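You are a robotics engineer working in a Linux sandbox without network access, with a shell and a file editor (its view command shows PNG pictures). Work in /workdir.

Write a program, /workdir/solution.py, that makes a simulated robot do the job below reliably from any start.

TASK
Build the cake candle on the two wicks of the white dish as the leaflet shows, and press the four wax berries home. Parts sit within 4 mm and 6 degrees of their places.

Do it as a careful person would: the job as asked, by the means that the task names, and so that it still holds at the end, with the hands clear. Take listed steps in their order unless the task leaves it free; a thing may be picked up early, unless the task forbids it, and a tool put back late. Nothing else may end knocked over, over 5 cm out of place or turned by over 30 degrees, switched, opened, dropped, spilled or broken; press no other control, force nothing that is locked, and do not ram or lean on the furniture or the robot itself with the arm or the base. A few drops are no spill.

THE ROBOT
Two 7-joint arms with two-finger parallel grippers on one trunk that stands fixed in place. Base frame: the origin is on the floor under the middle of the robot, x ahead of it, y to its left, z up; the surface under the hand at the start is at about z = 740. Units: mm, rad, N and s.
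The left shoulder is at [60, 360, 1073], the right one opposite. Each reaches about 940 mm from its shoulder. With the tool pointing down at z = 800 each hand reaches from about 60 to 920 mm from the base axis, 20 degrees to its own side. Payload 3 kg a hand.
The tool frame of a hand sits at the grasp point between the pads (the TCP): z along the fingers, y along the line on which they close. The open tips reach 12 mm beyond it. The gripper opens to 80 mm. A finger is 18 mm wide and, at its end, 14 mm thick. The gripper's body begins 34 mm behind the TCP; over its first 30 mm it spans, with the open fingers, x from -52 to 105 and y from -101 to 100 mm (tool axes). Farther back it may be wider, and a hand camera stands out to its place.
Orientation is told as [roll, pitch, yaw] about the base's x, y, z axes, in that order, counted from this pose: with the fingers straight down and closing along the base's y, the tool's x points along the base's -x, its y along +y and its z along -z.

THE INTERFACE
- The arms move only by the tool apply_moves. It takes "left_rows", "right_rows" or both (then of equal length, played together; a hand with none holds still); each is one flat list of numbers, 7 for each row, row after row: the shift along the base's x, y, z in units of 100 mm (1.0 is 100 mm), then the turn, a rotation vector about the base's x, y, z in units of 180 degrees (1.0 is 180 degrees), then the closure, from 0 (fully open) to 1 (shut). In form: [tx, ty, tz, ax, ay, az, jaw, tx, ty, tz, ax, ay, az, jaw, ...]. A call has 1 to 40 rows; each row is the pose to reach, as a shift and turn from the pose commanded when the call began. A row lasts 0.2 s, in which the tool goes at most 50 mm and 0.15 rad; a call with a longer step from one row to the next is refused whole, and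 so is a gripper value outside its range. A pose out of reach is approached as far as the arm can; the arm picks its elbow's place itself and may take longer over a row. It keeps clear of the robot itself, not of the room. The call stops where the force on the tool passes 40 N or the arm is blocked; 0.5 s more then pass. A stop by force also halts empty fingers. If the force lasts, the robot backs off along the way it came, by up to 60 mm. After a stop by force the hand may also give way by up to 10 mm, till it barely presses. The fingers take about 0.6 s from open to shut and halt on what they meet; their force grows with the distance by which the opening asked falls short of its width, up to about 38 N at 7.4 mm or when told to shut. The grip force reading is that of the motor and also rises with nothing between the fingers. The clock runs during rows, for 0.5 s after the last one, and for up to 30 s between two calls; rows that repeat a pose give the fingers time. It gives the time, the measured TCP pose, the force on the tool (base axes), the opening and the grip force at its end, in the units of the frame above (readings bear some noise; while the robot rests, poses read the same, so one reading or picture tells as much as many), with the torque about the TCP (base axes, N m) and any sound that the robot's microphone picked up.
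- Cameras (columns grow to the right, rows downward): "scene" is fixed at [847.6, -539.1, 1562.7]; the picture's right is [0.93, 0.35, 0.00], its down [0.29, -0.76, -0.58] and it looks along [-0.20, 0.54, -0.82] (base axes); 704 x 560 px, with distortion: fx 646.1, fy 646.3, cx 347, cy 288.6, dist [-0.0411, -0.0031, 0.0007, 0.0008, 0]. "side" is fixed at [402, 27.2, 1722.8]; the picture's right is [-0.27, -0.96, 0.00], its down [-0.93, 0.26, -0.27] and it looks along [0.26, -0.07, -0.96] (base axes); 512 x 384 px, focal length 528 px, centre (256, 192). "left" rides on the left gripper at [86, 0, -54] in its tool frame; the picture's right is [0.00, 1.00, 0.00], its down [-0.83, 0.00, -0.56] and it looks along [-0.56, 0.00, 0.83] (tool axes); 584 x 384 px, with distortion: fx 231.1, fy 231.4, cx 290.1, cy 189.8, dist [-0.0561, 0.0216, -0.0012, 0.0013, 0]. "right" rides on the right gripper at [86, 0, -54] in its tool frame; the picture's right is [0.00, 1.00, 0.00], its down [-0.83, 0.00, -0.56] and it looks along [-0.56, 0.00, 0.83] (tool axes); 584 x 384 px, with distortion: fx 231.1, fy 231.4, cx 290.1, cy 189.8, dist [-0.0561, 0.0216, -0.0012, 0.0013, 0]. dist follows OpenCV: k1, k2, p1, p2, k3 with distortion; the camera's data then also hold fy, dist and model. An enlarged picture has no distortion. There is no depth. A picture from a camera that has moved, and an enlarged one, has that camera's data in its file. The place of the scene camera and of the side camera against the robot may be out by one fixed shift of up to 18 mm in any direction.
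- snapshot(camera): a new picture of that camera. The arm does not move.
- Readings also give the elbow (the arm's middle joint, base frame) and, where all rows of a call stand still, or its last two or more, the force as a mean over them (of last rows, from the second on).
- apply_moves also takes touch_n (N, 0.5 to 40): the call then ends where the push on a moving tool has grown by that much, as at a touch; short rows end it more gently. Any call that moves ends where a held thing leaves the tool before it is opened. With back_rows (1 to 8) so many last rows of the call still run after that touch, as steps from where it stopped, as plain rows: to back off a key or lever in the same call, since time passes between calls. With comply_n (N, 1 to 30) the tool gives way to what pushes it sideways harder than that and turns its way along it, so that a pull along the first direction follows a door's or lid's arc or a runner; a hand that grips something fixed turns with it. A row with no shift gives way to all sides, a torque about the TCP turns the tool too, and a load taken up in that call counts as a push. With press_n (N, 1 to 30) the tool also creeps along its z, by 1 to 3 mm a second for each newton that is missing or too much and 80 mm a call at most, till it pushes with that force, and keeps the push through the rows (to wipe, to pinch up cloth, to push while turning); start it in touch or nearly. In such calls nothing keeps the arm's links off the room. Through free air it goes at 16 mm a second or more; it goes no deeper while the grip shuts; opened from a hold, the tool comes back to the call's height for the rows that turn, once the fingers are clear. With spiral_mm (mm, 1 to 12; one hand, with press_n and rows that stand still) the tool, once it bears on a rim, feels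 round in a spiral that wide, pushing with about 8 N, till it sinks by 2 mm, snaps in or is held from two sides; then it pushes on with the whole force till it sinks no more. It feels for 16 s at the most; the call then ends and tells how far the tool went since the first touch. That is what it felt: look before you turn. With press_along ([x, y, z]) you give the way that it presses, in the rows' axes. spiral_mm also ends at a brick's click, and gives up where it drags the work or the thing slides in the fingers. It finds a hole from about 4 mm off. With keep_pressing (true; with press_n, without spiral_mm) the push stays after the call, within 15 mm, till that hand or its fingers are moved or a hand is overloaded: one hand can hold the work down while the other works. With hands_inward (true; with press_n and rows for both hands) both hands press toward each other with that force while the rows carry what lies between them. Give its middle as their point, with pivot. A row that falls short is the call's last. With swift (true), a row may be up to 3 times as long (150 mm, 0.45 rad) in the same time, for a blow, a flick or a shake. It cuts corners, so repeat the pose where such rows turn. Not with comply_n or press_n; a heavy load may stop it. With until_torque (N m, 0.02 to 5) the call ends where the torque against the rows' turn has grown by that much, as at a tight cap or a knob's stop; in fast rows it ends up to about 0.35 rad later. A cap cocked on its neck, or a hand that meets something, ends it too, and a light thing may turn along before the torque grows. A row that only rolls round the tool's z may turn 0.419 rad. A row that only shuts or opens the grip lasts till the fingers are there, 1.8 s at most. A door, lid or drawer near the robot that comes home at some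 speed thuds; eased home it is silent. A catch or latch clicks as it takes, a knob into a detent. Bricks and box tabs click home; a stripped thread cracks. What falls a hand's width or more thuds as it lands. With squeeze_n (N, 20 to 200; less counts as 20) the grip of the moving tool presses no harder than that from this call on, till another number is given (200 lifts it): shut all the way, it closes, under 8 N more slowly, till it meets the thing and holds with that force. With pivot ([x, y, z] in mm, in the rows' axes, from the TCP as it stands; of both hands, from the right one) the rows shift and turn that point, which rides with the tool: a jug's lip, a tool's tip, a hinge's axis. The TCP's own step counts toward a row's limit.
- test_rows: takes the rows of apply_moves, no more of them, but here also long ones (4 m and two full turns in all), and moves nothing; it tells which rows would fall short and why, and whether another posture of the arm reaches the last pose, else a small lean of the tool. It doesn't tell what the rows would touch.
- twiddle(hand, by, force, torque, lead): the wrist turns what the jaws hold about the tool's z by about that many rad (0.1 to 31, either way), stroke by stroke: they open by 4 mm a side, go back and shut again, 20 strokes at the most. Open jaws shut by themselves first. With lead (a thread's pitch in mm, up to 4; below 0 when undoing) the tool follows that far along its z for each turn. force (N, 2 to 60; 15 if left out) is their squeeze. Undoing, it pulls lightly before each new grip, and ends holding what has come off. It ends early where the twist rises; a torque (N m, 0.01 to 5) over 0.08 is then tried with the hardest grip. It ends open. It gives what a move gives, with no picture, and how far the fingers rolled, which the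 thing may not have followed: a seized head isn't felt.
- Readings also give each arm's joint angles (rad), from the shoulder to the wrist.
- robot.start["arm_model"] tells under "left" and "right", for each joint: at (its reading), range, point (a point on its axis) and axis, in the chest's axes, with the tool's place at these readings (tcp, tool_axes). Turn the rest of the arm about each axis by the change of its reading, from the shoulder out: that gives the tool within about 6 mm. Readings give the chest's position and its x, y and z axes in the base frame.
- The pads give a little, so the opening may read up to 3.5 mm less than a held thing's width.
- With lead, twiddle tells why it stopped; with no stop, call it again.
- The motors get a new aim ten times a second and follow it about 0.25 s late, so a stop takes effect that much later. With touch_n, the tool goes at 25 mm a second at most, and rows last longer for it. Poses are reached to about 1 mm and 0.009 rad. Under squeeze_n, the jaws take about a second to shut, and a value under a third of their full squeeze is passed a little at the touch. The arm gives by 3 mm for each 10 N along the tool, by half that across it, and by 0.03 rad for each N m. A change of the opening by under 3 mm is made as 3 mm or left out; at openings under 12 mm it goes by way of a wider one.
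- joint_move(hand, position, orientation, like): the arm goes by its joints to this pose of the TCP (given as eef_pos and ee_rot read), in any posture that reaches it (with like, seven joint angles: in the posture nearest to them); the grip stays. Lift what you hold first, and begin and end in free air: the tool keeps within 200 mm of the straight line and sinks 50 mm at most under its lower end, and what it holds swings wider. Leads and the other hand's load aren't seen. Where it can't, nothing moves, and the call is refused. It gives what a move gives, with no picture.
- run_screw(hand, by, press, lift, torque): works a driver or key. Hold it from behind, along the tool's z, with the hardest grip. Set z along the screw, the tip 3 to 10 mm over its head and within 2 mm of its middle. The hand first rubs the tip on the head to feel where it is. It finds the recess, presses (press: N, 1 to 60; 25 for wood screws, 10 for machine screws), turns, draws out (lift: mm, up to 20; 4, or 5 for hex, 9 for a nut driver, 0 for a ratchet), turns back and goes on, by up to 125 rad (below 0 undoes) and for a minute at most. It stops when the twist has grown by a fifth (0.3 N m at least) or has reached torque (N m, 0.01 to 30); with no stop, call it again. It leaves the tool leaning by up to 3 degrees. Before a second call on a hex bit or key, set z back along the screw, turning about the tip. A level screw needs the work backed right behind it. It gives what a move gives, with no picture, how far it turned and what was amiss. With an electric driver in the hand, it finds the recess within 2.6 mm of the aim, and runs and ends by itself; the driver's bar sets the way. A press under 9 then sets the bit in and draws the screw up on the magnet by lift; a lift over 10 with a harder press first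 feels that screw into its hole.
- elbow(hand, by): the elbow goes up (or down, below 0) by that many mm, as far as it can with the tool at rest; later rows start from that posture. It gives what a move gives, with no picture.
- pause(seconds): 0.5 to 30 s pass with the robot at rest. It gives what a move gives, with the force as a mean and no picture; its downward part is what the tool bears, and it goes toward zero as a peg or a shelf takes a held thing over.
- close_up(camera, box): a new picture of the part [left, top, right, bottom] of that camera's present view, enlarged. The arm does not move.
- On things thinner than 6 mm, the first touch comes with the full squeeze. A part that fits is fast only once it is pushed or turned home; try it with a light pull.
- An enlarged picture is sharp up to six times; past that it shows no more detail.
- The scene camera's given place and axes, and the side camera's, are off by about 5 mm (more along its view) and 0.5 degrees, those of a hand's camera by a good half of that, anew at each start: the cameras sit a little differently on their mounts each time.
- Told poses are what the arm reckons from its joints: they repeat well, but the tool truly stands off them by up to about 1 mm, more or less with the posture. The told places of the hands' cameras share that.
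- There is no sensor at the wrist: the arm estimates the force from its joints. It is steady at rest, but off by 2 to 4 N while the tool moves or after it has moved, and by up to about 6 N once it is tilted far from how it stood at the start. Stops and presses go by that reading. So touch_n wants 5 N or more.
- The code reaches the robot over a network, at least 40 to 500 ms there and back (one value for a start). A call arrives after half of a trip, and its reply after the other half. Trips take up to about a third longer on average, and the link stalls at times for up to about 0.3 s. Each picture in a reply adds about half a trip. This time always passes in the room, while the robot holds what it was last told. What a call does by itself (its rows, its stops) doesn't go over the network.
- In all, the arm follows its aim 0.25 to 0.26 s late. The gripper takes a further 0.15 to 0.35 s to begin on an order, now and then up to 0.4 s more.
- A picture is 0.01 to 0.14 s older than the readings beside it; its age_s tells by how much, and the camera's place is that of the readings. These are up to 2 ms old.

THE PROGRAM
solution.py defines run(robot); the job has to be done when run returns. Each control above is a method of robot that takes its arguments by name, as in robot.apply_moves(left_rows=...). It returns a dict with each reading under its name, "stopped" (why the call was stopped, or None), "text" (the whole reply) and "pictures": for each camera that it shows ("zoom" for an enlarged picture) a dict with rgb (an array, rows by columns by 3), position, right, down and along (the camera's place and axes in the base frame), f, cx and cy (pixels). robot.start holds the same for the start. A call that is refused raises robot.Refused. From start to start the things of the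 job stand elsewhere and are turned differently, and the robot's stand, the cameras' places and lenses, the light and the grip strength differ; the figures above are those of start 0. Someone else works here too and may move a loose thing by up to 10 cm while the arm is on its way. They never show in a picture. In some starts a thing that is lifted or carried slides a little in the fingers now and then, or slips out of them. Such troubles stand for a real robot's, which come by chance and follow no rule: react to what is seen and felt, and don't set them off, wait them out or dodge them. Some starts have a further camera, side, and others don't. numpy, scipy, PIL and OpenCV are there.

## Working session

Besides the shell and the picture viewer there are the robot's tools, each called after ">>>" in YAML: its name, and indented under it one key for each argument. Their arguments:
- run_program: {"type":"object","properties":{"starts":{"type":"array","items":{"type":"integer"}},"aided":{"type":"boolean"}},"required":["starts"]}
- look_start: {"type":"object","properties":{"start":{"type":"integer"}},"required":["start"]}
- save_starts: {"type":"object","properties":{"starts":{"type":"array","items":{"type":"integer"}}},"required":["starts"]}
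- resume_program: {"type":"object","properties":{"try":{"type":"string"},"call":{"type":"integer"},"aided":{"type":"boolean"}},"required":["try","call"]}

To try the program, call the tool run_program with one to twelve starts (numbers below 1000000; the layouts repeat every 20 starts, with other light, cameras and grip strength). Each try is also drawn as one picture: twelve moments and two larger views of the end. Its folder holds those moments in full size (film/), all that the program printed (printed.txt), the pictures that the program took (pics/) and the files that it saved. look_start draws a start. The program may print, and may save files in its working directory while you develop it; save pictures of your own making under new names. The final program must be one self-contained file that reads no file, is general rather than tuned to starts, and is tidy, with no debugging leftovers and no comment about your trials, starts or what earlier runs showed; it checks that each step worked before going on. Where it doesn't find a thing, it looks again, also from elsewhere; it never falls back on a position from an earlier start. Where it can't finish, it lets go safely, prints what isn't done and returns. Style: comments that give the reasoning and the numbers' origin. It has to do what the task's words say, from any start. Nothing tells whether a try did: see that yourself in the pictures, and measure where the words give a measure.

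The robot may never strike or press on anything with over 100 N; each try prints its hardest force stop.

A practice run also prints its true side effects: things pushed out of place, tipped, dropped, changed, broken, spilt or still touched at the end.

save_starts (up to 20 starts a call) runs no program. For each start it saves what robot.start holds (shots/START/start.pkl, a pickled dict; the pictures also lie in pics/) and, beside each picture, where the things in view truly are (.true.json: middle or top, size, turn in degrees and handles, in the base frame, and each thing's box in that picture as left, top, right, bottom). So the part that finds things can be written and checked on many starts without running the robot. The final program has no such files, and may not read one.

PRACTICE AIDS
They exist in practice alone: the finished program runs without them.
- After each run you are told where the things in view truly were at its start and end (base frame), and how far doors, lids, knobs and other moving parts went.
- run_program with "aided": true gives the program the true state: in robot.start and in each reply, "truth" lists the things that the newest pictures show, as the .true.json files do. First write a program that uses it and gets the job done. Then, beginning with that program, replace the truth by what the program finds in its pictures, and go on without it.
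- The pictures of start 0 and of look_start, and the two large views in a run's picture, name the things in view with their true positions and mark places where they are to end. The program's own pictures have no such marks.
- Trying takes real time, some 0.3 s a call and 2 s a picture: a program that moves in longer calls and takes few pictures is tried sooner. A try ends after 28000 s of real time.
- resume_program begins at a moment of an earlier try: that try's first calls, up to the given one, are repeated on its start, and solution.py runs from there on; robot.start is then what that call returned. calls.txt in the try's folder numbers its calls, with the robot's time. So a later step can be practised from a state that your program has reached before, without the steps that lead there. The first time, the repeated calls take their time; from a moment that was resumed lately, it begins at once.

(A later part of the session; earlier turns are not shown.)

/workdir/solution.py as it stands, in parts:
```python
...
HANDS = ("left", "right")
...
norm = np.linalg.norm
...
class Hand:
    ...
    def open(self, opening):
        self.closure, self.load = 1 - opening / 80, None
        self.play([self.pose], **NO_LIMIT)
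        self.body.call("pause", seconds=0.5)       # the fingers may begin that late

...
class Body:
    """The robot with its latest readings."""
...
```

```bash
cd /workdir && sed -n 385,530p solution.py; sed -n 1505,1560p solution.py; cat dbg.py | head -70
```

```text
            new_yaw, new_lean = yaw_and_lean(end)
            new_yaw = yaw + wrap(new_yaw - yaw) if angle < 0.3 else self.full_yaw(end, self.posture(end)[2])
            count = int(max(distance / step, (abs(new_yaw - yaw) + norm(new_lean - lean)) / turn)) + 1
            for part in np.arange(1, count + 1) / count:
                position = start[:3, 3] + part * (end[:3, 3] - start[:3, 3])
                poses.append(flat(*position, yaw + part * (new_yaw - yaw)) @ frame(turn=lean + part * (new_lean - lean)) @ DOWN)
            start, yaw, lean = end, new_yaw, new_lean
        return poses

    def rows(self, poses):
        here, rows, last = self.pose, [], np.zeros(3)
        for pose in poses:
            turn = turn_of(pose @ inv(here))
            last = min(turn, turn - 2 * np.pi * unit(turn), key=lambda way: norm(way - last))    # on past half a turn
            rows += [*(pose[:3, 3] - here[:3, 3]) / 100, *last / np.pi, self.closure]
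        return {f"{self.name}_rows": [float(value) for value in rows]}

    def play(self, poses, **options):
        """Runs through the poses, under half a turn to a call; returns why it stopped, or None."""
        for first in range(0, len(poses), 22):
            stopped = self.body.call("apply_moves", **self.rows(poses[first:first + 22]), **options)
            if stopped:
                return stopped
        return None

    def can(self, *targets):
        """Whether the robot itself expects to get through these poses from where the hand is."""
        try:
            return "in reach" in self.body.robot.test_rows(**self.rows(self.path(targets, 150, 0.7)))["text"]
        except self.body.robot.Refused:
            return False

    def move(self, *targets, step=40.0, opening=None):
        """A move through free air, which has to arrive."""
        if opening is not None:
            self.closure = 1 - opening / 80
        poses = self.path(targets, step)
        stopped = self.play(poses, **({} if opening is None else NO_LIMIT))
        for _ in range(2):
            # The arm may stall where its wrist has to swing round, and a move out of a touch first unbends it.
            stalled = stopped and "blocked" in stopped and norm(self.reading("wrist_force")) < 10
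            if stalled or not stopped and gap(self.pose, targets[-1])[0] > 2.5:
                reached = np.argmin([np.dot(gap(self.pose, pose), (1, 300)) for pose in poses])
                stopped = self.play(self.path(poses[reached:], step))
        distance, angle = gap(self.pose, targets[-1])
        if stopped or distance > 4 or angle > 0.04:
            raise Trouble(f"the {self.name} hand fell short by {distance:.0f} mm and {angle:.2f} rad ({stopped})")

    def untwist(self):
        """Goes back to the start's posture. Left alone, the joints wander toward their limits."""
        if np.abs(self.reading("joint angles") - self.first_angles)[:5].max() > 0.8:
            with suppress(Trouble):
                self.body.call("joint_move", hand=self.name, position=self.reading("eef_pos").tolist(),
                               orientation=self.reading("ee_rot").tolist(), like=self.first_angles.tolist())

    def is_holding(self):
        """Jaws that lose what they hold shut to under 1 mm; a berry is the thinnest load."""
        return self.load is not None and self.opening > 12

    def settle(self, target, within=0.5):
        """The joints stick and slip by about 1 mm, so a move is repeated till it ends close, above all sideways."""
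        for attempt in range(7):
            miss = norm((self.pose[:3, 3] - target[:3, 3]) * (1, 1, 0.5))
            if miss < within + 0.04 * attempt and gap(self.pose, target)[1] < 0.01:
                return
            self.move(target, step=15)

    def feel(self, target, force=7.0, step=3.0):
        """Goes toward the target until it touches something; returns how far it stayed short.

        A stop takes effect 0.25 s late, so the last 8 mm, where a touch is expected, go slowly.
        """
        direction = unit(target[:3, 3] - self.pose[:3, 3])
        far = [pose for pose in self.path([target], step) if gap(pose, target)[0] > 8]
        near = [pose for pose in self.path([target], 1.5) if gap(pose, target)[0] <= 8]
        self.play(far + near, touch_n=force)
        return float((target[:3, 3] - self.pose[:3, 3]) @ direction)

    def open(self, opening):
        self.closure, self.load = 1 - opening / 80, None
        self.play([self.pose], **NO_LIMIT)
        self.body.call("pause", seconds=0.5)       # the fingers may begin that late

    def shut(self, force):
        self.closure = 1.0
        self.play([self.pose], squeeze_n=force)
        self.body.call("pause", seconds=0.5)

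    def finger_tips(self):
        return [put(self.pose, corners(box, 1)) for box in hand_boxes(self.opening)[[0, 3]]]

    def learn_wood(self, views):
        """The wood's colour as this camera shows it, whatever its cast: most of the table's middle is bare."""
        middle = np.array(list(product(range(420, 760, 5), range(-200, 200, 5), [TABLE])))
        samples = [view.sample(view.pixels(middle[view.shows(middle)]), view.logs()) for view in views]
        self.wood = np.median(np.vstack(samples), 0)
        for _ in range(2):
            self.wood = np.median([view.wood() for view in views], 0)

    def snapshot(self):
        return View(self, self.body.robot.snapshot(camera=self.name)["pictures"][self.name])

    def close_up(self, points, before=()):
        """An enlarged picture of the part of the view that holds these points, with solids before them."""
        whole = self.first_view
        pixels = whole.pixels(points, self.pose @ self.mount)
        middle, half = (pixels.max(0) + pixels.min(0)) / 2, np.maximum(np.ptp(pixels, axis=0) / 2 + 4, 32)
        low, high = np.maximum(middle - half, 0), np.minimum(middle + half, whole.size)
        if np.any(high - low < 16):
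            raise Trouble(f"the {self.name} camera does not face what it should look at")
        reply = self.body.robot.close_up(camera=self.name, box=[int(v) for v in (*low, *high)])
        return View(self, reply["pictures"]["zoom"], before)

    def facing(self, point, distance, yaw, pitch):
        """The tool pose whose camera has the point in the middle of its picture."""
        pose = aim((0, 0, 0), yaw, pitch)
        return frame(point - put(pose @ self.mount, (0, 0, distance))) @ pose


class Body:
    """The robot with its latest readings."""

    def __init__(self, robot):
        self.robot, self.state, self.hands = robot, robot.start, []
        self.hands = [Hand(self, name) for name in HANDS]
        self.snapped = False           # whether the microphone has heard a snap since this was last reset

    def call(self, control, **arguments):
        try:
            self.state = getattr(self.robot, control)(**arguments)
        except self.robot.Refused as refusal:
            raise Trouble(f"{control} was refused: {refusal}") from refusal
        self.snapped |= "snap" in str(self.state.get("heard"))
        return self.state["stopped"]

    def other(self, hand):
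        return self.hands[1 - self.hands.index(hand)]


# ---------------------------------------------------------------------------------------------
# Measuring: a part's outline is laid over the pictures and moved till it fits
# ---------------------------------------------------------------------------------------------
def slab(size, rings, corner=4.5):
    """A block with rounded corners, from rings of (inset, height) over its underside's middle."""
    points = []
    for (inset, z), quarter, step in product(rings, range(4), range(4)):
            if room(end)[0] < 10 or any((room(pose) < least).any() for pose in way):
                continue
            grasps = [end @ aim((offset, 0, 2.5 + FINGER_TIP), yaw) for offset in (0, 28, -28) for yaw in (0, 180)]
            easy = (pose for pose in grasps if min(hand.strain(pose) for hand in self.hands) < 0.7)
            if any(scene.room(pose, LAYER_OPENING, obstacles)[0] > 6 for pose in easy):
                yield way

    def slide(self, layer):
        """Slides a layer out of a tight place with the finger tips on its top, the palm along it.

        The pads hold the wax better than the table does: under 8 N it follows within about 3 mm.
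        """
        obstacles, top = self.scene.obstacles(layer), THICKNESS[layer.kind]
        grips = [aim((offset, 0, top + FINGER_TIP), yaw, pitch)
                 for pitch, offset, yaw in product((0, 20, -20, 40, -40), (0, 20, -20), (90, -90))]

        def plan():
            for way in islice(self.slides(layer), 40):
                for grip, hand in product(grips, sorted(self.hands, key=lambda hand: norm(hand.shoulder - layer.place))):
                    poses = [pose @ grip for pose in way[::3] + way[-1:]]
                    lasts = [hand.posture(pose)[2] for pose in poses]
                    free = (hand.strain(pose) < 1 and self.is_free(hand, pose, obstacles, 3, SLIDING_OPENING) for pose in poses)
                    if np.ptp(lasts) < np.pi and all(free):
                        return hand, grip, way
            raise NoRoom(f"there is no room to slide the {layer.kind}")

        hand, grip, way = plan()
        self.park(self.body.other(hand))
        self.travel(hand, raised(way[0] @ grip, HOVER), SLIDING_OPENING)
        self.measure(hand, layer)
        if gap(layer.pose, way[0])[0] > 6:
            raise Trouble(f"the {layer.kind} is not where it was")
        if hand.feel(raised(way[0] @ grip, -4), 5) > 10:
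            raise Trouble(f"the fingers met something on their way to the {layer.kind}")
        start = hand.pose
        way = [pose @ inv(way[0]) @ start for pose in way[:1] + way]
        hand.play(way, press_n=8, press_along=[0, 0, -1])
        hand.move(raised(hand.pose, HOVER), step=20)

    def sight_dish(self, hand, view):
        """Measures the dish anew, from what shows of it past the cake and the hand's load."""
        scene = self.scene
        hidden = [solid for part in scene.cake() for solid in part.solids(3)]
        if hand.load is not None:
            hidden += [put(view.tool, solid) for solid in hand.load.solids(2)]
        pose, agreement = fit("dish", scene.dish.pose, [view], (5, 5, 0.3, 0, 0, 0.1), 6, hidden)
        if agreement < 0.55:
            return False
        scene.dish.pose = pose
        return True

    def look_past_layer(self, hand):
        """Checks on a dish that the held layer hides: from 240 mm, it shows whole 150 mm to one side.

        Seen so aslant it seems up to 4 mm farther off than it is, so only a larger change counts.
        """
"development only: records every view and call"
import pickle, numpy as np, time
import lib
LOG=[]; CALLS=[]
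def attach(robot):
    oi=lib.View.__init__
    def init(s,hand,picture,before=()):
        oi(s,hand,picture,before); s.n=len(LOG)
        st=hand.body.state
        LOG.append(dict(picture,before=before,tools={h.name:p for h,p in s.tools.items()},tag=TAG[0],hand=hand.name,opening=s.opening,told=hand.told_mount,mount=hand.mount,wood=hand.wood,t=st['t'],state={k:v for k,v in st.items() if k.startswith(('left_','right_'))}))
    lib.View.__init__=init
TAG=['']
def save(): pickle.dump(LOG,open('log.pkl','wb'))
class FH:
    def __init__(s,e): s.name=e['hand']; s.told_mount=e['told']; s.mount=e['mount']; s.wood=e['wood']; s.opening=e['opening']; s.side=1 if s.name=='left' else -1; s.body=type('B',(),{'hands':[]})
def load(run,shared=False):
    L=pickle.load(open(f'/workdir/runs/{run}/log.pkl','rb')); H={}; V=[]
    for e in L:
        h=H.setdefault(e['hand'],FH(e)) if shared else FH(e)
        st=e['state']; r,p,y=np.degrees(st[h.name+'_ee_rot']); h.pose=lib.aim(st[h.name+'_eef_pos'],y,p,r); h.opening=e['opening']; v=lib.View(h,e,e.get('before',())); v.e=e; v.tag=e['tag']; V.append(v)
    return V
def fmt(x):
    if isinstance(x,(tuple,list,np.ndarray)) and np.ndim(x)>0: return '['+' '.join(fmt(y) for y in x)+']'
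    if isinstance(x,(float,np.floating,np.ndarray)): return f'{float(x):.2f}' if abs(x)<10 else f'{float(x):.1f}'
    return str(x)
NOTES=[]
def note(*a):
    NOTES.append(f'{len(LOG)-1} c{NC[0]} '+' '.join(fmt(x) for x in a))
NC=[0]
lib.note=note
def count(robot):
    for n in('apply_moves','snapshot','close_up','test_rows','pause','joint_move','elbow'):
        def wrap(f,n=n):
            def g(*a,**k):
                NC[0]+=1; r=f(*a,**k)
                t=r.get('text','') if isinstance(r,dict) else ''
                if n=='apply_moves' and r.get('stopped') and 'as much as was asked' not in r['stopped']: note('STOP',r['stopped'][:160],r['left_eef_pos'],r['right_eef_pos'])
                if 'sound' in t or 'heard' in t or 'click' in t or 'thud' in t: note('SOUND',[l for l in t.split('\n') if any(w in l for w in('sound','heard','click','thud'))])
                if n=='test_rows' and 'in reach' not in t or 'fall short' in t and 'eef' not in t: note('CANNOT',t[:300].replace('\n',' | '))
                return r
            return g
        setattr(robot,n,wrap(getattr(robot,n)))
def finish():
    save(); open('notes.txt','w').write('\n'.join(NOTES)+'\n')
def checkpoints(names=('add_layer','add_berry','stand_up','insert','press_home','thread')):
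    "saves the job's state as each step begins"
    for n in names:
        def wrap(f,n):
            def g(job,*a,**k):
                r=job.body.robot; job.body.robot=None
                st=job.body.state; job.body.state={k:v for k,v in st.items() if k!='pictures'}
                pickle.dump(job,open(f'state_{NC[0]}.pkl','wb')); job.body.robot=r; job.body.state=st
                note('>>',n,*[getattr(x,'name',x) for x in a])
                return f(job,*a,**k)
            return g
        setattr(lib.Job,n,wrap(getattr(lib.Job,n),n))
def restore(robot,run,call):
    job=pickle.load(open(f'/workdir/runs/{run}/state_{call}.pkl','rb')); job.body.robot=robot; NC[0]=call
    for h in job.hands:
        if not hasattr(h,'first_angles'): h.first_angles=np.array([0.2,-0.1,0.08,2.2,0,1,0.3])
    return job
_r=restore
def restore(robot,run,call):
    job=_r(robot,run,call)
    if not hasattr(job.scene,'blocks'): job.scene.blocks=[]
    return job
```

```bash
cd /workdir && cp tmp/final_v3.py tmp/logged.py && cat >> tmp/logged.py <<'EOF'


import traceback
_call = Body.call
_count = [0]
def _logged(self, control, **arguments):
    before = self.state
    stopped = _call(self, control, **arguments)
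    _count[0] += 1
    st = self.state
    force = max(norm(st["left_wrist_force"]), norm(st["right_wrist_force"]))
    if stopped and "as much as was asked" not in stopped or force > 30:
        where = ">".join(f.name for f in traceback.extract_stack()[-7:-1])
        options = {k: v for k, v in arguments.items() if not k.endswith("_rows")}
        print("LOG", _count[0], st["t"], where, options, "|", stopped, "| heard", st.get("heard"))
        for h in HANDS:
            print("   ", h, before[h + "_eef_pos"], "->", st[h + "_eef_pos"], "rot", st[h + "_ee_rot"], "F", before[h + "_wrist_force"], "->", st[h + "_wrist_force"], "w", st[h + "_gripper_width"])
    return stopped
Body.call = _logged
EOF
cp tmp/logged.py solution.py; python -m py_compile solution.py && echo ok
```

```text
ok
```

>>> run_program:
  starts: [430]

```text
start 430: the program ran to its end; ended at 1120 s after 667 calls; force stops 0; side effects: none; picture: runs/084_start430/film.png
truly, at the start (base frame, mm): wicked cake dish middle [600.0, 48.0, 787.0], turned -89.0 degrees; brown wax sponge middle [653.0, 251.0, 747.0], turned 21.0 degrees; wax cream layer middle [469.0, -6.0, 745.0], turned 167.0 degrees; pink wax sponge middle [453.0, -112.0, 747.0], turned -9.0 degrees; wax cream layer middle [392.0, 258.0, 745.0], turned -87.0 degrees; yellow wax sponge middle [454.0, 107.0, 747.0], turned -42.0 degrees; green wax icing middle [613.0, -148.0, 746.0], turned 112.0 degrees; wax strawberry middle [760.0, 136.0, 750.0], turned 62.0 degrees; wax blackberry middle [471.0, 275.0, 749.0], turned -74.0 degrees; wax blackberry middle [735.0, -101.0, 749.0], turned -159.0 degrees; wax strawberry middle [514.0, 278.0, 750.0], turned -159.0 degrees; red tape gun middle [554.0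, 425.0, 769.0], turned 0.0 degrees; brown carton right wall middle [520.0, 605.0, 744.0], turned to 2.0 degrees (shut 90.0, open 0.0); brown carton right bottom flap middle [440.0, 605.0, 744.0], turned to -0.0 degrees (shut 90.0, open 0.0); brown carton right top flap middle [600.0, 605.0, 744.0], turned to -0.0 degrees (shut 90.0, open 0.0); brown carton back wall middle [520.0, 635.0, 750.0], turned to 178.0 degrees (shut 90.0, open 0.0)
truly, at the end (base frame, mm): wicked cake dish middle [600.0, 48.0, 787.0], turned -89.0 degrees; brown wax sponge middle [599.0, 48.0, 756.0], turned -89.0 degrees; wax cream layer middle [600.0, 48.0, 768.0], turned 91.0 degrees; pink wax sponge middle [600.0, 49.0, 780.0], turned 91.0 degrees; wax cream layer middle [600.0, 48.0, 792.0], turned -89.0 degrees; yellow wax sponge middle [600.0, 49.0, 804.0], turned -89.0 degrees; green wax icing middle [600.0, 47.0, 816.0], turned 90.0 degrees; wax strawberry middle [600.0, -1.0, 829.0], turned -135.0 degrees; wax blackberry middle [600.0, 60.0, 827.0], turned -103.0 degrees; wax blackberry middle [600.0, 34.0, 827.0], turned -77.0 degrees; wax strawberry middle [600.0, 95.0, 829.0], turned -106.0 degrees; brown carton right bottom flap middle [440.0, 605.0, 744.0], turned to -0.0 degrees (shut 90.0, open 0.0); brown carton back bottom flap middle [436.0, 635.0, 750.0], turned to 0.0 degrees (shut 90.0, open 0.0); brown carton right wall middle [520.0, 605.0, 744.0], turned to 2.0 degrees (shut 90.0, open 0.0); brown carton back wall middle [520.0, 635.0, 750.0], turned to 178.0 degrees (shut 90.0, open 0.0); red tape gun middle [554.0, 425.0, 769.0], turned 0.0 degrees
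truly, parts that move: brown carton right wall turns from 90 (shut) to 0 (open) degrees: 2 at the start, 2 to 2 on the way, 2 at the end; brown carton right bottom flap turns from 90 (shut) to 0 (open) degrees: -0 at the start, -0 to -0 on the way, -0 at the end; brown carton right top flap turns from 90 (shut) to 0 (open) degrees: -0 at the start, -0 to -0 on the way, -0 at the end; brown carton back wall turns from 90 (shut) to 0 (open) degrees: 178 at the start, 178 to 178 on the way, 178 at the end; brown carton back bottom flap turns from 90 (shut) to 0 (open) degrees: 0 at the start, 0 to 0 on the way, 0 at the end; brown carton back top flap turns from 90 (shut) to 0 (open) degrees: 0 at the start, 0 to 0 on the way, 0 at the end
The cake candle is built and its berries are home.
```

```bash
cd /workdir && cp tmp/final_v3.py solution.py; cat runs/084_start430/printed.txt | cut -c1-300; python - <<'EOF'
rows=[l.split() for l in open('runs/083_start430/calls.txt')]
last=0; out=[]
for r in rows:
    t=float(r[1]); out.append(f"{r[0]}:{r[3][:5]}:{t-last:.1f}"); last=t
for i in range(0,len(out),12): print(rows[i][1], ' '.join(out[i:i+12]).replace('apply','a').replace('close','Z').replace('snaps','S').replace('test_','T').replace('pause','P'))
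EOF
```

```text
The cake candle is built and its berries are home.
1.0 1:a:1.0 2:a:4.2 3:a:1.2 4:a:2.7 5:a:3.2 6:S:0.5 7:a:3.2 8:S:0.4 9:a:5.0 10:S:0.4 11:a:3.9 12:S:0.4
30.7 13:a:4.6 14:S:0.4 15:a:3.1 16:a:3.2 17:S:0.4 18:a:3.3 19:S:0.5 20:a:4.9 21:S:0.4 22:a:4.1 23:S:0.4 24:a:5.2
57.1 25:S:0.5 26:a:3.3 27:T:16.6 28:T:0.5 29:a:1.2 30:a:3.4 31:S:0.4 32:a:1.9 33:a:3.9 34:a:1.2 35:a:1.1 36:a:1.1
92.8 37:a:1.1 38:a:1.1 39:a:1.5 40:P:1.4 41:a:1.6 42:T:0.5 43:a:1.5 44:a:4.1 45:S:0.5 46:a:1.6 47:a:1.1 48:a:1.1
110.0 49:a:1.2 50:a:1.1 51:a:1.1 52:a:4.8 53:a:1.5 54:P:1.4 55:a:1.9 56:S:0.4 57:T:1.1 58:a:1.1 59:a:3.9 60:T:0.4
129.2 61:T:0.5 62:a:1.1 63:a:4.5 64:S:0.4 65:a:1.7 66:a:4.0 67:a:1.1 68:a:1.9 69:P:1.4 70:a:1.5 71:T:0.5 72:a:1.6
152.8 73:a:3.9 74:S:0.4 75:a:1.8 76:a:1.1 77:a:1.2 78:a:1.2 79:a:1.1 80:a:1.1 81:a:4.7 82:a:1.6 83:P:1.4 84:a:1.9
170.7 85:S:0.4 86:T:0.9 87:a:1.2 88:a:4.3 89:joint:2.3 90:T:0.5 91:T:0.5 92:a:1.1 93:a:5.3 94:a:2.2 95:S:0.4 96:a:1.5
194.9 97:a:4.0 98:a:1.1 99:a:1.1 100:a:1.1 101:a:1.1 102:a:1.2 103:a:1.7 104:P:1.4 105:a:1.5 106:T:0.5 107:a:1.7 108:a:3.9
211.6 109:S:0.4 110:a:1.7 111:a:1.1 112:a:1.1 113:a:1.2 114:a:1.1 115:a:1.1 116:a:1.1 117:a:1.1 118:a:4.6 119:a:1.5 120:P:1.4
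230.5 121:a:1.9 122:S:0.4 123:T:0.9 124:a:1.1 125:a:3.9 126:T:0.5 127:T:0.5 128:a:1.1 129:a:5.5 130:a:1.3 131:S:0.4 132:a:1.7
251.8 133:a:4.0 134:a:1.9 135:P:1.4 136:a:1.5 137:T:0.5 138:a:1.5 139:a:2.7 140:S:0.4 141:a:1.7 142:a:1.1 143:a:4.4 144:a:1.5
271.8 145:P:1.4 146:a:1.7 147:S:0.4 148:T:0.8 149:T:0.5 150:a:1.1 151:a:2.7 152:S:0.4 153:a:1.6 154:a:3.9 155:a:1.1 156:a:2.0
289.4 157:P:1.4 158:a:1.5 159:T:0.5 160:a:1.5 161:a:2.5 162:S:0.4 163:a:1.9 164:a:3.7 165:a:1.6 166:P:1.4 167:a:1.7 168:S:0.4
307.3 169:T:0.8 170:T:0.5 171:a:1.1 172:a:2.5 173:S:0.4 174:a:1.5 175:a:4.0 176:a:1.1 177:a:1.1 178:a:1.1 179:a:1.2 180:a:1.5
324.7 181:P:1.4 182:a:1.6 183:T:0.4 184:a:1.6 185:a:2.3 186:S:0.4 187:a:1.9 188:a:1.1 189:a:1.1 190:a:1.1 191:a:1.2 192:a:2.9
341.8 193:a:1.5 194:P:1.4 195:a:1.6 196:S:0.4 197:T:1.1 198:T:0.4 199:a:1.2 200:a:3.4 201:a:1.4 202:Z:0.4 203:a:1.6 204:Z:0.4
356.7 205:a:1.6 206:a:1.9 207:a:4.0 208:a:1.1 209:a:1.1 210:a:1.2 211:a:1.7 212:P:1.4 213:a:1.5 214:T:1.3 215:a:1.5 216:a:5.3
379.3 217:T:0.6 218:a:1.1 219:a:5.4 220:a:1.3 221:a:1.3 222:Z:0.4 223:a:1.6 224:Z:0.4 225:a:1.5 226:a:2.6 227:a:2.6 228:a:1.5
400.4 229:P:1.4 230:a:1.5 231:P:1.5 232:a:2.1 233:a:3.5 234:a:1.3 235:Z:0.5 236:a:1.7 237:Z:0.4 238:a:1.7 239:a:1.2 240:a:3.3
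421.3 241:a:2.2 242:P:1.4 243:a:1.3 244:P:1.4 245:a:1.5 246:T:0.6 247:a:1.1 248:a:2.3 249:T:0.5 250:a:1.1 251:a:2.4 252:Z:0.4
436.0 253:T:0.7 254:a:1.1 255:a:4.0 256:Z:0.4 257:Z:0.6 258:T:0.9 259:a:1.1 260:a:5.1 261:T:0.5 262:a:1.1 263:a:2.6 264:S:0.4
454.4 265:Z:0.6 266:a:1.6 267:a:1.7 268:a:2.7 269:a:1.5 270:P:1.5 271:T:0.4 272:a:1.3 273:a:1.6 274:S:0.4 275:Z:0.7 276:a:2.6
471.8 277:P:1.4 278:a:1.7 279:a:2.8 280:a:1.7 281:a:1.7 282:a:1.7 283:a:1.8 284:a:1.3 285:a:1.3 286:T:2.1 287:T:0.5 288:a:1.1
492.4 289:a:2.9 290:a:1.2 291:Z:0.4 292:a:1.6 293:Z:0.4 294:a:1.5 295:a:1.7 296:a:4.0 297:a:1.9 298:P:1.4 299:a:1.5 300:T:0.6
510.1 301:a:1.5 302:a:3.3 303:a:5.3 304:a:5.3 305:a:1.4 306:a:2.1 307:P:1.4 308:a:1.3 309:a:1.2 310:T:0.8 311:T:0.4 312:a:1.4
536.3 313:a:2.3 314:a:1.3 315:Z:0.4 316:a:1.6 317:Z:0.4 318:a:1.5 319:a:1.9 320:a:4.0 321:a:1.7 322:P:1.4 323:a:1.5 324:T:1.3
555.0 325:a:1.7 326:a:4.7 327:T:0.6 328:a:1.1 329:a:5.5 330:a:1.3 331:a:1.3 332:Z:0.5 333:a:1.6 334:Z:0.5 335:a:1.5 336:a:2.6
577.4 337:a:1.2 338:a:2.5 339:a:1.3 340:P:1.4 341:a:1.6 342:P:1.4 343:a:1.9 344:a:3.6 345:a:1.4 346:Z:0.5 347:a:1.5 348:Z:0.4
596.4 349:a:1.5 350:a:1.4 351:a:3.3 352:a:1.2 353:a:1.9 354:P:1.4 355:a:1.5 356:P:1.4 357:a:1.8 358:T:0.5 359:a:1.1 360:a:2.3
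614.7 361:T:0.5 362:a:1.1 363:a:2.3 364:Z:0.5 365:T:0.7 366:a:1.1 367:a:3.9 368:Z:0.5 369:Z:0.6 370:T:0.9 371:a:1.1 372:a:5.1
633.0 373:T:0.5 374:a:1.1 375:a:2.5 376:S:0.5 377:Z:0.6 378:a:1.6 379:a:1.8 380:a:1.1 381:a:1.1 382:a:1.1 383:a:2.6 384:a:1.5
649.9 385:P:1.4 386:T:0.5 387:a:1.3 388:a:2.0 389:S:0.4 390:Z:0.7 391:a:2.9 392:P:1.4 393:a:1.7 394:a:3.3 395:a:1.7 396:a:1.7
669.2 397:a:1.7 398:a:1.8 399:a:1.7 400:a:1.3 401:a:1.4 402:T:1.1 403:a:1.1 404:a:4.5 405:joint:2.0 406:T:0.5 407:T:0.5 408:a:1.1
690.5 409:a:4.3 410:a:1.2 411:Z:0.4 412:a:1.6 413:Z:0.4 414:a:1.4 415:a:1.7 416:a:4.2 417:a:1.1 418:a:1.1 419:a:1.2 420:a:1.9
708.1 421:P:1.4 422:a:1.5 423:T:0.5 424:a:1.6 425:a:3.1 426:a:5.3 427:a:5.5 428:a:1.1 429:a:1.8 430:P:1.4 431:a:1.3 432:T:0.9
733.6 433:a:1.5 434:a:4.8 435:T:0.5 436:T:0.5 437:a:1.1 438:a:3.6 439:a:1.4 440:Z:0.4 441:a:1.7 442:Z:0.4 443:a:1.6 444:a:1.8
755.3 445:a:3.9 446:a:1.1 447:a:1.1 448:a:1.3 449:a:1.1 450:a:1.1 451:a:2.0 452:P:1.4 453:a:1.5 454:T:1.3 455:a:1.6 456:a:5.4
776.4 457:a:2.2 458:T:0.5 459:a:1.1 460:a:5.5 461:a:1.3 462:a:1.3 463:Z:0.5 464:a:1.5 465:Z:0.4 466:a:1.4 467:a:2.4 468:a:1.1
796.2 469:a:2.8 470:a:1.3 471:P:1.4 472:a:1.5 473:P:1.5 474:a:2.1 475:a:3.5 476:a:1.4 477:Z:0.4 478:a:1.6 479:Z:0.4 480:a:1.6
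814.1 481:a:1.2 482:a:3.3 483:a:1.1 484:a:1.1 485:a:1.9 486:P:1.5 487:a:1.5 488:P:1.4 489:a:1.5 490:T:0.5 491:a:1.1 492:a:2.4
831.8 493:T:0.4 494:a:1.2 495:a:2.3 496:Z:0.4 497:T:0.7 498:a:1.1 499:a:4.0 500:Z:0.4 501:Z:0.6 502:T:0.9 503:a:1.1 504:a:5.1
850.1 505:T:0.5 506:a:1.1 507:a:2.5 508:S:0.4 509:Z:0.7 510:a:1.6 511:a:1.7 512:a:1.1 513:a:2.8 514:a:1.5 515:P:1.4 516:T:0.4
866.7 517:a:1.4 518:a:1.5 519:S:0.4 520:Z:0.7 521:a:2.6 522:P:1.4 523:a:1.9 524:a:3.3 525:a:1.7 526:a:1.7 527:a:1.7 528:a:1.7
887.0 529:a:1.7 530:a:1.4 531:a:1.3 532:T:1.0 533:T:0.5 534:a:1.1 535:a:3.5 536:a:1.1 537:Z:0.5 538:a:1.5 539:Z:0.4 540:a:1.6
902.6 541:a:1.7 542:a:4.0 543:a:1.1 544:a:1.7 545:P:1.4 546:a:1.6 547:T:1.3 548:a:1.5 549:a:5.3 550:a:1.9 551:T:0.6 552:a:1.1
929.4 553:a:5.3 554:a:1.4 555:a:1.1 556:Z:0.4 557:a:1.7 558:Z:0.4 559:a:1.6 560:a:2.6 561:a:1.1 562:a:2.7 563:a:1.5 564:P:1.5
946.9 565:a:1.5 566:P:1.4 567:a:2.1 568:a:3.7 569:a:1.4 570:Z:0.4 571:a:1.5 572:Z:0.4 573:a:1.6 574:a:1.2 575:a:3.3 576:a:1.3
967.1 577:a:1.9 578:P:1.4 579:a:1.5 580:P:1.5 581:a:1.5 582:T:0.5 583:a:1.1 584:a:2.3 585:T:0.5 586:a:1.1 587:a:2.3 588:Z:0.4
982.0 589:T:0.8 590:a:1.1 591:a:3.9 592:Z:0.4 593:Z:0.6 594:T:1.0 595:a:1.1 596:a:5.1 597:T:0.5 598:a:1.1 599:a:2.6 600:S:0.4
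1000.4 601:Z:0.6 602:a:1.6 603:a:1.5 604:a:1.1 605:a:1.2 606:a:2.7 607:a:1.8 608:P:1.6 609:T:0.4 610:a:1.3 611:a:1.6 612:S:0.4
1016.3 613:Z:0.7 614:a:2.7 615:P:1.5 616:a:1.7 617:a:3.0 618:a:1.7 619:a:1.7 620:a:1.7 621:a:1.8 622:a:1.7 623:a:1.3 624:a:1.5
1037.7 625:a:1.1 626:a:1.1 627:T:0.6 628:a:1.1 629:a:4.5 630:joint:2.0
```

```bash
cd /workdir && cat > solution.py <<'EOF'
def run(robot):
    s = robot.start
    print({k: v for k, v in s.items() if k in ("t", "stopped", "heard") or k.endswith(("eef_pos", "wrist_force", "gripper_width", "ee_rot"))})
EOF
cp solution.py tmp/probe_start.py
```

```text
(no output)
```

>>> resume_program:
  try: "083_start430"
  call: 400

```text
start 430: the program ran to its end; ended at 674 s after 0 calls; force stops 1, the hardest at 40 N; side effects: none; picture: runs/085_start430/film.png
truly, at the start (base frame, mm): wicked cake dish middle [600.0, 48.0, 787.0], turned -89.0 degrees; brown wax sponge middle [653.0, 251.0, 747.0], turned 21.0 degrees; wax cream layer middle [469.0, -6.0, 745.0], turned 167.0 degrees; pink wax sponge middle [453.0, -112.0, 747.0], turned -9.0 degrees; wax cream layer middle [392.0, 258.0, 745.0], turned -87.0 degrees; yellow wax sponge middle [454.0, 107.0, 747.0], turned -42.0 degrees; green wax icing middle [613.0, -148.0, 746.0], turned 112.0 degrees; wax strawberry middle [760.0, 136.0, 750.0], turned 62.0 degrees; wax blackberry middle [471.0, 275.0, 749.0], turned -74.0 degrees; wax blackberry middle [735.0, -101.0, 749.0], turned -159.0 degrees; wax strawberry middle [514.0, 278.0, 750.0], turned -159.0 degrees; red tape gun middle [554.0, 425.0, 769.0], turned 0.0 degrees; brown carton right wall middle [520.0, 605.0, 744.0], turned to 2.0 degrees (shut 90.0, open 0.0); brown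 carton right bottom flap middle [440.0, 605.0, 744.0], turned to -0.0 degrees (shut 90.0, open 0.0); brown carton right top flap middle [600.0, 605.0, 744.0], turned to -0.0 degrees (shut 90.0, open 0.0); brown carton back wall middle [520.0, 635.0, 750.0], turned to 178.0 degrees (shut 90.0, open 0.0)
truly, at the end (base frame, mm): wicked cake dish middle [600.0, 48.0, 787.0], turned -89.0 degrees; brown wax sponge middle [600.0, 48.0, 756.0], turned -89.0 degrees; wax cream layer middle [599.0, 47.0, 768.0], turned -89.0 degrees; pink wax sponge middle [600.0, 48.0, 780.0], turned 91.0 degrees; wax cream layer middle [600.0, 47.0, 792.0], turned -89.0 degrees; yellow wax sponge middle [600.0, 48.0, 804.0], turned -89.0 degrees; green wax icing middle [600.0, 47.0, 816.0], turned 90.0 degrees; wax strawberry middle [760.0, 136.0, 750.0], turned 62.0 degrees; wax blackberry middle [600.0, 60.0, 827.0], turned -104.0 degrees; wax blackberry middle [600.0, 34.0, 827.0], turned -67.0 degrees; wax strawberry middle [514.0, 278.0, 750.0], turned -159.0 degrees; berry block middle [690.0, 85.0, 748.0], turned -90.0 degrees; brown carton right bottom flap middle [440.0, 605.0, 744.0], turned to -0.0 degrees (shut 90.0, open 0.0); brown carton back bottom flap middle [436.0, 635.0, 750.0], turned to 0.0 degrees (shut 90.0, open 0.0); cake candle leaflet middle [921.0, 82.0, 873.0], turned -91.0 degrees; brown carton right wall middle [520.0, 605.0, 744.0], turned to 2.0 degrees (shut 90.0, open 0.0)
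truly, parts that move: brown carton right wall turns from 90 (shut) to 0 (open) degrees: 2 at the start, 2 to 2 on the way, 2 at the end; brown carton right bottom flap turns from 90 (shut) to 0 (open) degrees: -0 at the start, -0 to -0 on the way, -0 at the end; brown carton right top flap turns from 90 (shut) to 0 (open) degrees: -0 at the start, -0 to -0 on the way, -0 at the end; brown carton back wall turns from 90 (shut) to 0 (open) degrees: 178 at the start, 178 to 178 on the way, 178 at the end; brown carton back bottom flap turns from 90 (shut) to 0 (open) degrees: 0 at the start, 0 to 0 on the way, 0 at the end
{'stopped': None, 't': 674.0, 'left_eef_pos': [440.2, 539.8, 1050.0], 'left_ee_rot': [0.002, -0.002, 0.002], 'left_wrist_force': [-0.1, -1.3, 2.3], 'left_gripper_width': 19.9, 'right_eef_pos': [598.6, 59.0, 871.5], 'right_ee_rot': [-0.002, 0.004, 1.581], 'right_wrist_force': [0.8, 0.1, 0.8], 'right_gripper_width': 0.0}
```

>>> resume_program:
  try: "083_start430"
  call: 283

```text
start 430: the program ran to its end; ended at 483 s after 0 calls; force stops 1, the hardest at 40 N; side effects: cc berry2 is still touched; picture: runs/086_start430/film.png
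truly, at the start (base frame, mm): wicked cake dish middle [600.0, 48.0, 787.0], turned -89.0 degrees; brown wax sponge middle [653.0, 251.0, 747.0], turned 21.0 degrees; wax cream layer middle [469.0, -6.0, 745.0], turned 167.0 degrees; pink wax sponge middle [453.0, -112.0, 747.0], turned -9.0 degrees; wax cream layer middle [392.0, 258.0, 745.0], turned -87.0 degrees; yellow wax sponge middle [454.0, 107.0, 747.0], turned -42.0 degrees; green wax icing middle [613.0, -148.0, 746.0], turned 112.0 degrees; wax strawberry middle [760.0, 136.0, 750.0], turned 62.0 degrees; wax blackberry middle [471.0, 275.0, 749.0], turned -74.0 degrees; wax blackberry middle [735.0, -101.0, 749.0], turned -159.0 degrees; wax strawberry middle [514.0, 278.0, 750.0], turned -159.0 degrees; red tape gun middle [554.0, 425.0, 769.0], turned 0.0 degrees; brown carton right wall middle [520.0, 605.0, 744.0], turned to 2.0 degrees (shut 90.0, open 0.0); brown carton right bottom flap middle [440.0, 605.0, 744.0], turned to -0.0 degrees (shut 90.0, open 0.0); brown carton right top flap middle [600.0, 605.0, 744.0], turned to -0.0 degrees (shut 90.0, open 0.0); brown carton back wall middle [520.0, 635.0, 750.0], turned to 178.0 degrees (shut 90.0, open 0.0)
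truly, at the end (base frame, mm): wicked cake dish middle [600.0, 48.0, 787.0], turned -89.0 degrees; brown wax sponge middle [600.0, 48.0, 756.0], turned -89.0 degrees; wax cream layer middle [599.0, 47.0, 768.0], turned -89.0 degrees; pink wax sponge middle [600.0, 48.0, 780.0], turned 91.0 degrees; wax cream layer middle [600.0, 47.0, 792.0], turned -89.0 degrees; yellow wax sponge middle [600.0, 48.0, 804.0], turned -89.0 degrees; green wax icing middle [600.0, 47.0, 816.0], turned 90.0 degrees; wax strawberry middle [760.0, 136.0, 750.0], turned 62.0 degrees; wax blackberry middle [471.0, 275.0, 749.0], turned -74.0 degrees; wax blackberry middle [600.0, 34.0, 827.0], turned -67.0 degrees; wax strawberry middle [514.0, 278.0, 750.0], turned -159.0 degrees; berry block middle [690.0, 85.0, 748.0], turned -90.0 degrees; brown carton right bottom flap middle [440.0, 605.0, 744.0], turned to -0.0 degrees (shut 90.0, open 0.0); brown carton back bottom flap middle [436.0, 635.0, 750.0], turned to 0.0 degrees (shut 90.0, open 0.0); cake candle leaflet middle [921.0, 82.0, 873.0], turned -91.0 degrees; brown carton right wall middle [520.0, 605.0, 744.0], turned to 2.0 degrees (shut 90.0, open 0.0)
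truly, parts that move: brown carton right wall turns from 90 (shut) to 0 (open) degrees: 2 at the start, 2 to 2 on the way, 2 at the end; brown carton right bottom flap turns from 90 (shut) to 0 (open) degrees: -0 at the start, -0 to -0 on the way, -0 at the end; brown carton right top flap turns from 90 (shut) to 0 (open) degrees: -0 at the start, -0 to -0 on the way, -0 at the end; brown carton back wall turns from 90 (shut) to 0 (open) degrees: 178 at the start, 178 to 178 on the way, 178 at the end; brown carton back bottom flap turns from 90 (shut) to 0 (open) degrees: 0 at the start, 0 to 0 on the way, 0 at the end
{'stopped': None, 't': 483.2, 'left_eef_pos': [439.5, 540.1, 1050.5], 'left_ee_rot': [-0.001, -0.002, 0.0], 'left_wrist_force': [0.0, -1.2, 1.9], 'left_gripper_width': 20.3, 'right_eef_pos': [600.4, 34.7, 853.0], 'right_ee_rot': [-0.004, 0.0, 1.583], 'right_wrist_force': [-1.0, -3.2, 13.6], 'right_gripper_width': 0.0, 'heard': 'snap'}
```

>>> resume_program:
  try: "083_start430"
  call: 196

```text
start 430: the program ran to its end; ended at 346 s after 0 calls; force stops 1, the hardest at 40 N; side effects: none; picture: runs/087_start430/film.png
truly, at the start (base frame, mm): wicked cake dish middle [600.0, 48.0, 787.0], turned -89.0 degrees; brown wax sponge middle [653.0, 251.0, 747.0], turned 21.0 degrees; wax cream layer middle [469.0, -6.0, 745.0], turned 167.0 degrees; pink wax sponge middle [453.0, -112.0, 747.0], turned -9.0 degrees; wax cream layer middle [392.0, 258.0, 745.0], turned -87.0 degrees; yellow wax sponge middle [454.0, 107.0, 747.0], turned -42.0 degrees; green wax icing middle [613.0, -148.0, 746.0], turned 112.0 degrees; wax strawberry middle [760.0, 136.0, 750.0], turned 62.0 degrees; wax blackberry middle [471.0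, 275.0, 749.0], turned -74.0 degrees; wax blackberry middle [735.0, -101.0, 749.0], turned -159.0 degrees; wax strawberry middle [514.0, 278.0, 750.0], turned -159.0 degrees; red tape gun middle [554.0, 425.0, 769.0], turned 0.0 degrees; brown carton right wall middle [520.0, 605.0, 744.0], turned to 2.0 degrees (shut 90.0, open 0.0); brown carton right bottom flap middle [440.0, 605.0, 744.0], turned to -0.0 degrees (shut 90.0, open 0.0); brown carton right top flap middle [600.0, 605.0, 744.0], turned to -0.0 degrees (shut 90.0, open 0.0); brown carton back wall middle [520.0, 635.0, 750.0], turned to 178.0 degrees (shut 90.0, open 0.0)
truly, at the end (base frame, mm): wicked cake dish middle [600.0, 48.0, 787.0], turned -89.0 degrees; brown wax sponge middle [600.0, 48.0, 756.0], turned -89.0 degrees; wax cream layer middle [599.0, 47.0, 768.0], turned -89.0 degrees; pink wax sponge middle [600.0, 48.0, 780.0], turned 91.0 degrees; wax cream layer middle [600.0, 47.0, 792.0], turned -89.0 degrees; yellow wax sponge middle [599.0, 48.0, 804.0], turned -89.0 degrees; green wax icing middle [600.0, 48.0, 816.0], turned 90.0 degrees; wax strawberry middle [760.0, 136.0, 750.0], turned 62.0 degrees; wax blackberry middle [471.0, 275.0, 749.0], turned -74.0 degrees; wax blackberry middle [735.0, -101.0, 749.0], turned -159.0 degrees; wax strawberry middle [514.0, 278.0, 750.0], turned -159.0 degrees; berry block middle [690.0, 85.0, 748.0], turned -90.0 degrees; brown carton right bottom flap middle [440.0, 605.0, 744.0], turned to -0.0 degrees (shut 90.0, open 0.0); brown carton back bottom flap middle [436.0, 635.0, 750.0], turned to 0.0 degrees (shut 90.0, open 0.0); cake candle leaflet middle [921.0, 82.0, 873.0], turned -91.0 degrees; brown carton right wall middle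 [520.0, 605.0, 744.0], turned to 2.0 degrees (shut 90.0, open 0.0)
truly, parts that move: brown carton right wall turns from 90 (shut) to 0 (open) degrees: 2 at the start, 2 to 2 on the way, 2 at the end; brown carton right bottom flap turns from 90 (shut) to 0 (open) degrees: -0 at the start, -0 to -0 on the way, -0 at the end; brown carton right top flap turns from 90 (shut) to 0 (open) degrees: -0 at the start, -0 to -0 on the way, -0 at the end; brown carton back wall turns from 90 (shut) to 0 (open) degrees: 178 at the start, 178 to 178 on the way, 178 at the end; brown carton back bottom flap turns from 90 (shut) to 0 (open) degrees: 0 at the start, 0 to 0 on the way, 0 at the end
{'stopped': None, 't': 345.2, 'left_eef_pos': [440.0, 539.5, 1049.9], 'left_ee_rot': [0.0, -0.002, 0.005], 'left_wrist_force': [-1.0, -1.3, 0.4], 'left_gripper_width': 62.7, 'right_eef_pos': [599.0, 46.0, 879.7], 'right_ee_rot': [-0.007, 0.01, 1.585], 'right_wrist_force': [0.2, 1.0, 0.4], 'right_gripper_width': 62.9}
```

```bash
cd /workdir && python - <<'EOF'
def show(run):
    rows=[l.split() for l in open(f'runs/{run}/calls.txt')][:215]
    last=0; out=[]; line=[]
    for r in rows:
        t=float(r[1]); k={'apply':'','close':'Z','snaps':'S','test_':'T','pause':'P','joint':'J'}[r[3][:5]]
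        line.append(f"{k}{t-last:.1f}" if k in('','J') else k); last=t
        if k=='S': out.append(f"[{r[0]}] "+' '.join(line)); line=[]
    return out
a,b=show('083_start430'),show('084_start430')
for x,y in zip(a,b): print(f"{x:75s} | {y}")
EOF
```

```text
[6] 1.0 4.2 1.2 2.7 3.2 S                                                   | [6] 1.0 4.3 1.1 2.7 3.9 S
[8] 3.2 S                                                                   | [8] 2.5 S
[10] 5.0 S                                                                  | [10] 5.0 S
[12] 3.9 S                                                                  | [12] 4.1 S
[14] 4.6 S                                                                  | [14] 4.5 S
[17] 3.1 3.2 S                                                              | [17] 3.3 4.0 S
[19] 3.3 S                                                                  | [19] 2.7 S
[21] 4.9 S                                                                  | [21] 5.7 S
[23] 4.1 S                                                                  | [23] 4.0 S
[25] 5.2 S                                                                  | [25] 4.5 S
[31] 3.3 T T 1.2 3.4 S                                                      | [31] 4.1 T T 1.1 3.5 S
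[45] 1.9 3.9 1.2 1.1 1.1 1.1 1.1 1.5 P 1.6 T 1.5 4.1 S                      | [41] 1.8 4.1 1.1 1.8 P 1.5 T 1.5 4.2 S
[56] 1.6 1.1 1.1 1.2 1.1 1.1 4.8 1.5 P 1.9 S                                | [47] 1.9 4.8 1.5 P 1.9 S
[64] T 1.1 3.9 T T 1.1 4.5 S                                                | [56] T 1.1 3.9 T T 1.1 5.3 2.3 S
[74] 1.7 4.0 1.1 1.9 P 1.5 T 1.6 3.9 S                                      | [66] 1.7 4.2 1.1 1.9 P 1.5 T 1.6 3.3 S
[85] 1.8 1.1 1.2 1.2 1.1 1.1 4.7 1.6 P 1.9 S                                | [79] 1.7 1.1 1.1 1.1 1.2 1.1 1.1 1.2 4.7 1.5 P 1.9 S
[95] T 1.2 4.3 J2.3 T T 1.1 5.3 2.2 S                                       | [89] T 1.1 4.3 J1.2 T T 1.1 5.4 2.1 S
[109] 1.5 4.0 1.1 1.1 1.1 1.1 1.2 1.7 P 1.5 T 1.7 3.9 S                     | [100] 1.7 3.9 1.1 1.1 1.7 P 1.6 T 1.5 4.0 S
[122] 1.7 1.1 1.1 1.2 1.1 1.1 1.1 1.1 4.6 1.5 P 1.9 S                       | [110] 1.8 1.1 1.1 1.1 1.2 4.7 1.5 P 1.9 S
[131] T 1.1 3.9 T T 1.1 5.5 1.3 S                                           | [119] T 1.1 4.7 T T 1.1 5.4 1.1 S
[140] 1.7 4.0 1.9 P 1.5 T 1.5 2.7 S                                         | [129] 1.6 4.0 1.1 1.8 P 1.5 T 1.5 2.9 S
[147] 1.7 1.1 4.4 1.5 P 1.7 S                                               | [137] 1.9 1.2 1.2 4.1 1.5 P 1.7 S
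[152] T T 1.1 2.7 S                                                         | [142] T T 1.2 2.7 S
[162] 1.6 3.9 1.1 2.0 P 1.5 T 1.5 2.5 S                                     | [151] 1.6 4.0 1.7 P 1.5 T 1.5 2.5 S
[168] 1.9 3.7 1.6 P 1.7 S                                                   | [164] 2.0 1.1 1.1 1.1 1.2 1.1 1.1 1.1 4.1 1.5 P 1.7 S
[173] T T 1.1 2.5 S                                                         | [169] T T 1.1 2.4 S
[186] 1.5 4.0 1.1 1.1 1.1 1.2 1.5 P 1.6 T 1.6 2.3 S                         | [181] 1.5 4.0 1.1 1.1 1.1 1.8 P 1.6 T 1.5 2.1 S
[196] 1.9 1.1 1.1 1.1 1.2 2.9 1.5 P 1.6 S                                   | [188] 2.0 1.1 2.9 1.5 P 1.5 S
```

>>> resume_program:
  try: "083_start430"
  call: 56

```text
start 430: the program ran to its end; ended at 123 s after 0 calls; force stops 1, the hardest at 40 N; side effects: none; picture: runs/088_start430/film.png
truly, at the start (base frame, mm): wicked cake dish middle [600.0, 48.0, 787.0], turned -89.0 degrees; brown wax sponge middle [653.0, 251.0, 747.0], turned 21.0 degrees; wax cream layer middle [469.0, -6.0, 745.0], turned 167.0 degrees; pink wax sponge middle [453.0, -112.0, 747.0], turned -9.0 degrees; wax cream layer middle [392.0, 258.0, 745.0], turned -87.0 degrees; yellow wax sponge middle [454.0, 107.0, 747.0], turned -42.0 degrees; green wax icing middle [613.0, -148.0, 746.0], turned 112.0 degrees; wax strawberry middle [760.0, 136.0, 750.0], turned 62.0 degrees; wax blackberry middle [471.0, 275.0, 749.0], turned -74.0 degrees; wax blackberry middle [735.0, -101.0, 749.0], turned -159.0 degrees; wax strawberry middle [514.0, 278.0, 750.0], turned -159.0 degrees; red tape gun middle [554.0, 425.0, 769.0], turned 0.0 degrees; brown carton right wall middle [520.0, 605.0, 744.0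], turned to 2.0 degrees (shut 90.0, open 0.0); brown carton right bottom flap middle [440.0, 605.0, 744.0], turned to -0.0 degrees (shut 90.0, open 0.0); brown carton right top flap middle [600.0, 605.0, 744.0], turned to -0.0 degrees (shut 90.0, open 0.0); brown carton back wall middle [520.0, 635.0, 750.0], turned to 178.0 degrees (shut 90.0, open 0.0)
truly, at the end (base frame, mm): wicked cake dish middle [600.0, 48.0, 787.0], turned -89.0 degrees; brown wax sponge middle [600.0, 48.0, 756.0], turned -89.0 degrees; wax cream layer middle [469.0, -6.0, 745.0], turned 167.0 degrees; pink wax sponge middle [453.0, -112.0, 747.0], turned -9.0 degrees; wax cream layer middle [392.0, 258.0, 745.0], turned -87.0 degrees; yellow wax sponge middle [454.0, 107.0, 747.0], turned -42.0 degrees; green wax icing middle [613.0, -148.0, 746.0], turned 112.0 degrees; wax strawberry middle [760.0, 136.0, 750.0], turned 62.0 degrees; wax blackberry middle [471.0, 275.0, 749.0], turned -74.0 degrees; wax blackberry middle [735.0, -101.0, 749.0], turned -159.0 degrees; wax strawberry middle [514.0, 278.0, 750.0], turned -159.0 degrees; berry block middle [690.0, 85.0, 748.0], turned -90.0 degrees; cake candle leaflet middle [921.0, 82.0, 873.0], turned -91.0 degrees; unwicked tin middle [570.0, -400.0, 753.0], turned -90.0 degrees; unwicked tin middle [570.0, -308.0, 753.0], turned -90.0 degrees; unwicked tin middle [662.0, -308.0, 753.0], turned -90.0 degrees
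truly, parts that move: brown carton right wall turns from 90 (shut) to 0 (open) degrees: 2 at the start, 2 to 2 on the way, 2 at the end; brown carton right bottom flap turns from 90 (shut) to 0 (open) degrees: -0 at the start, -0 to -0 on the way, -0 at the end; brown carton right top flap turns from 90 (shut) to 0 (open) degrees: -0 at the start, -0 to -0 on the way, -0 at the end; brown carton back wall turns from 90 (shut) to 0 (open) degrees: 178 at the start, 178 to 178 on the way, 178 at the end; brown carton back bottom flap turns from 90 (shut) to 0 (open) degrees: 0 at the start, 0 to 0 on the way, 0 at the end
{'stopped': None, 't': 122.2, 'left_eef_pos': [599.8, 49.0, 880.4], 'left_ee_rot': [-0.01, 0.003, -1.539], 'left_wrist_force': [-0.5, 0.2, -0.3], 'left_gripper_width': 62.7, 'right_eef_pos': [439.8, -540.0, 1050.4], 'right_ee_rot': [0.001, 0.0, 0.0], 'right_wrist_force': [0.7, 1.9, -1.4], 'right_gripper_width': 80.0}
```

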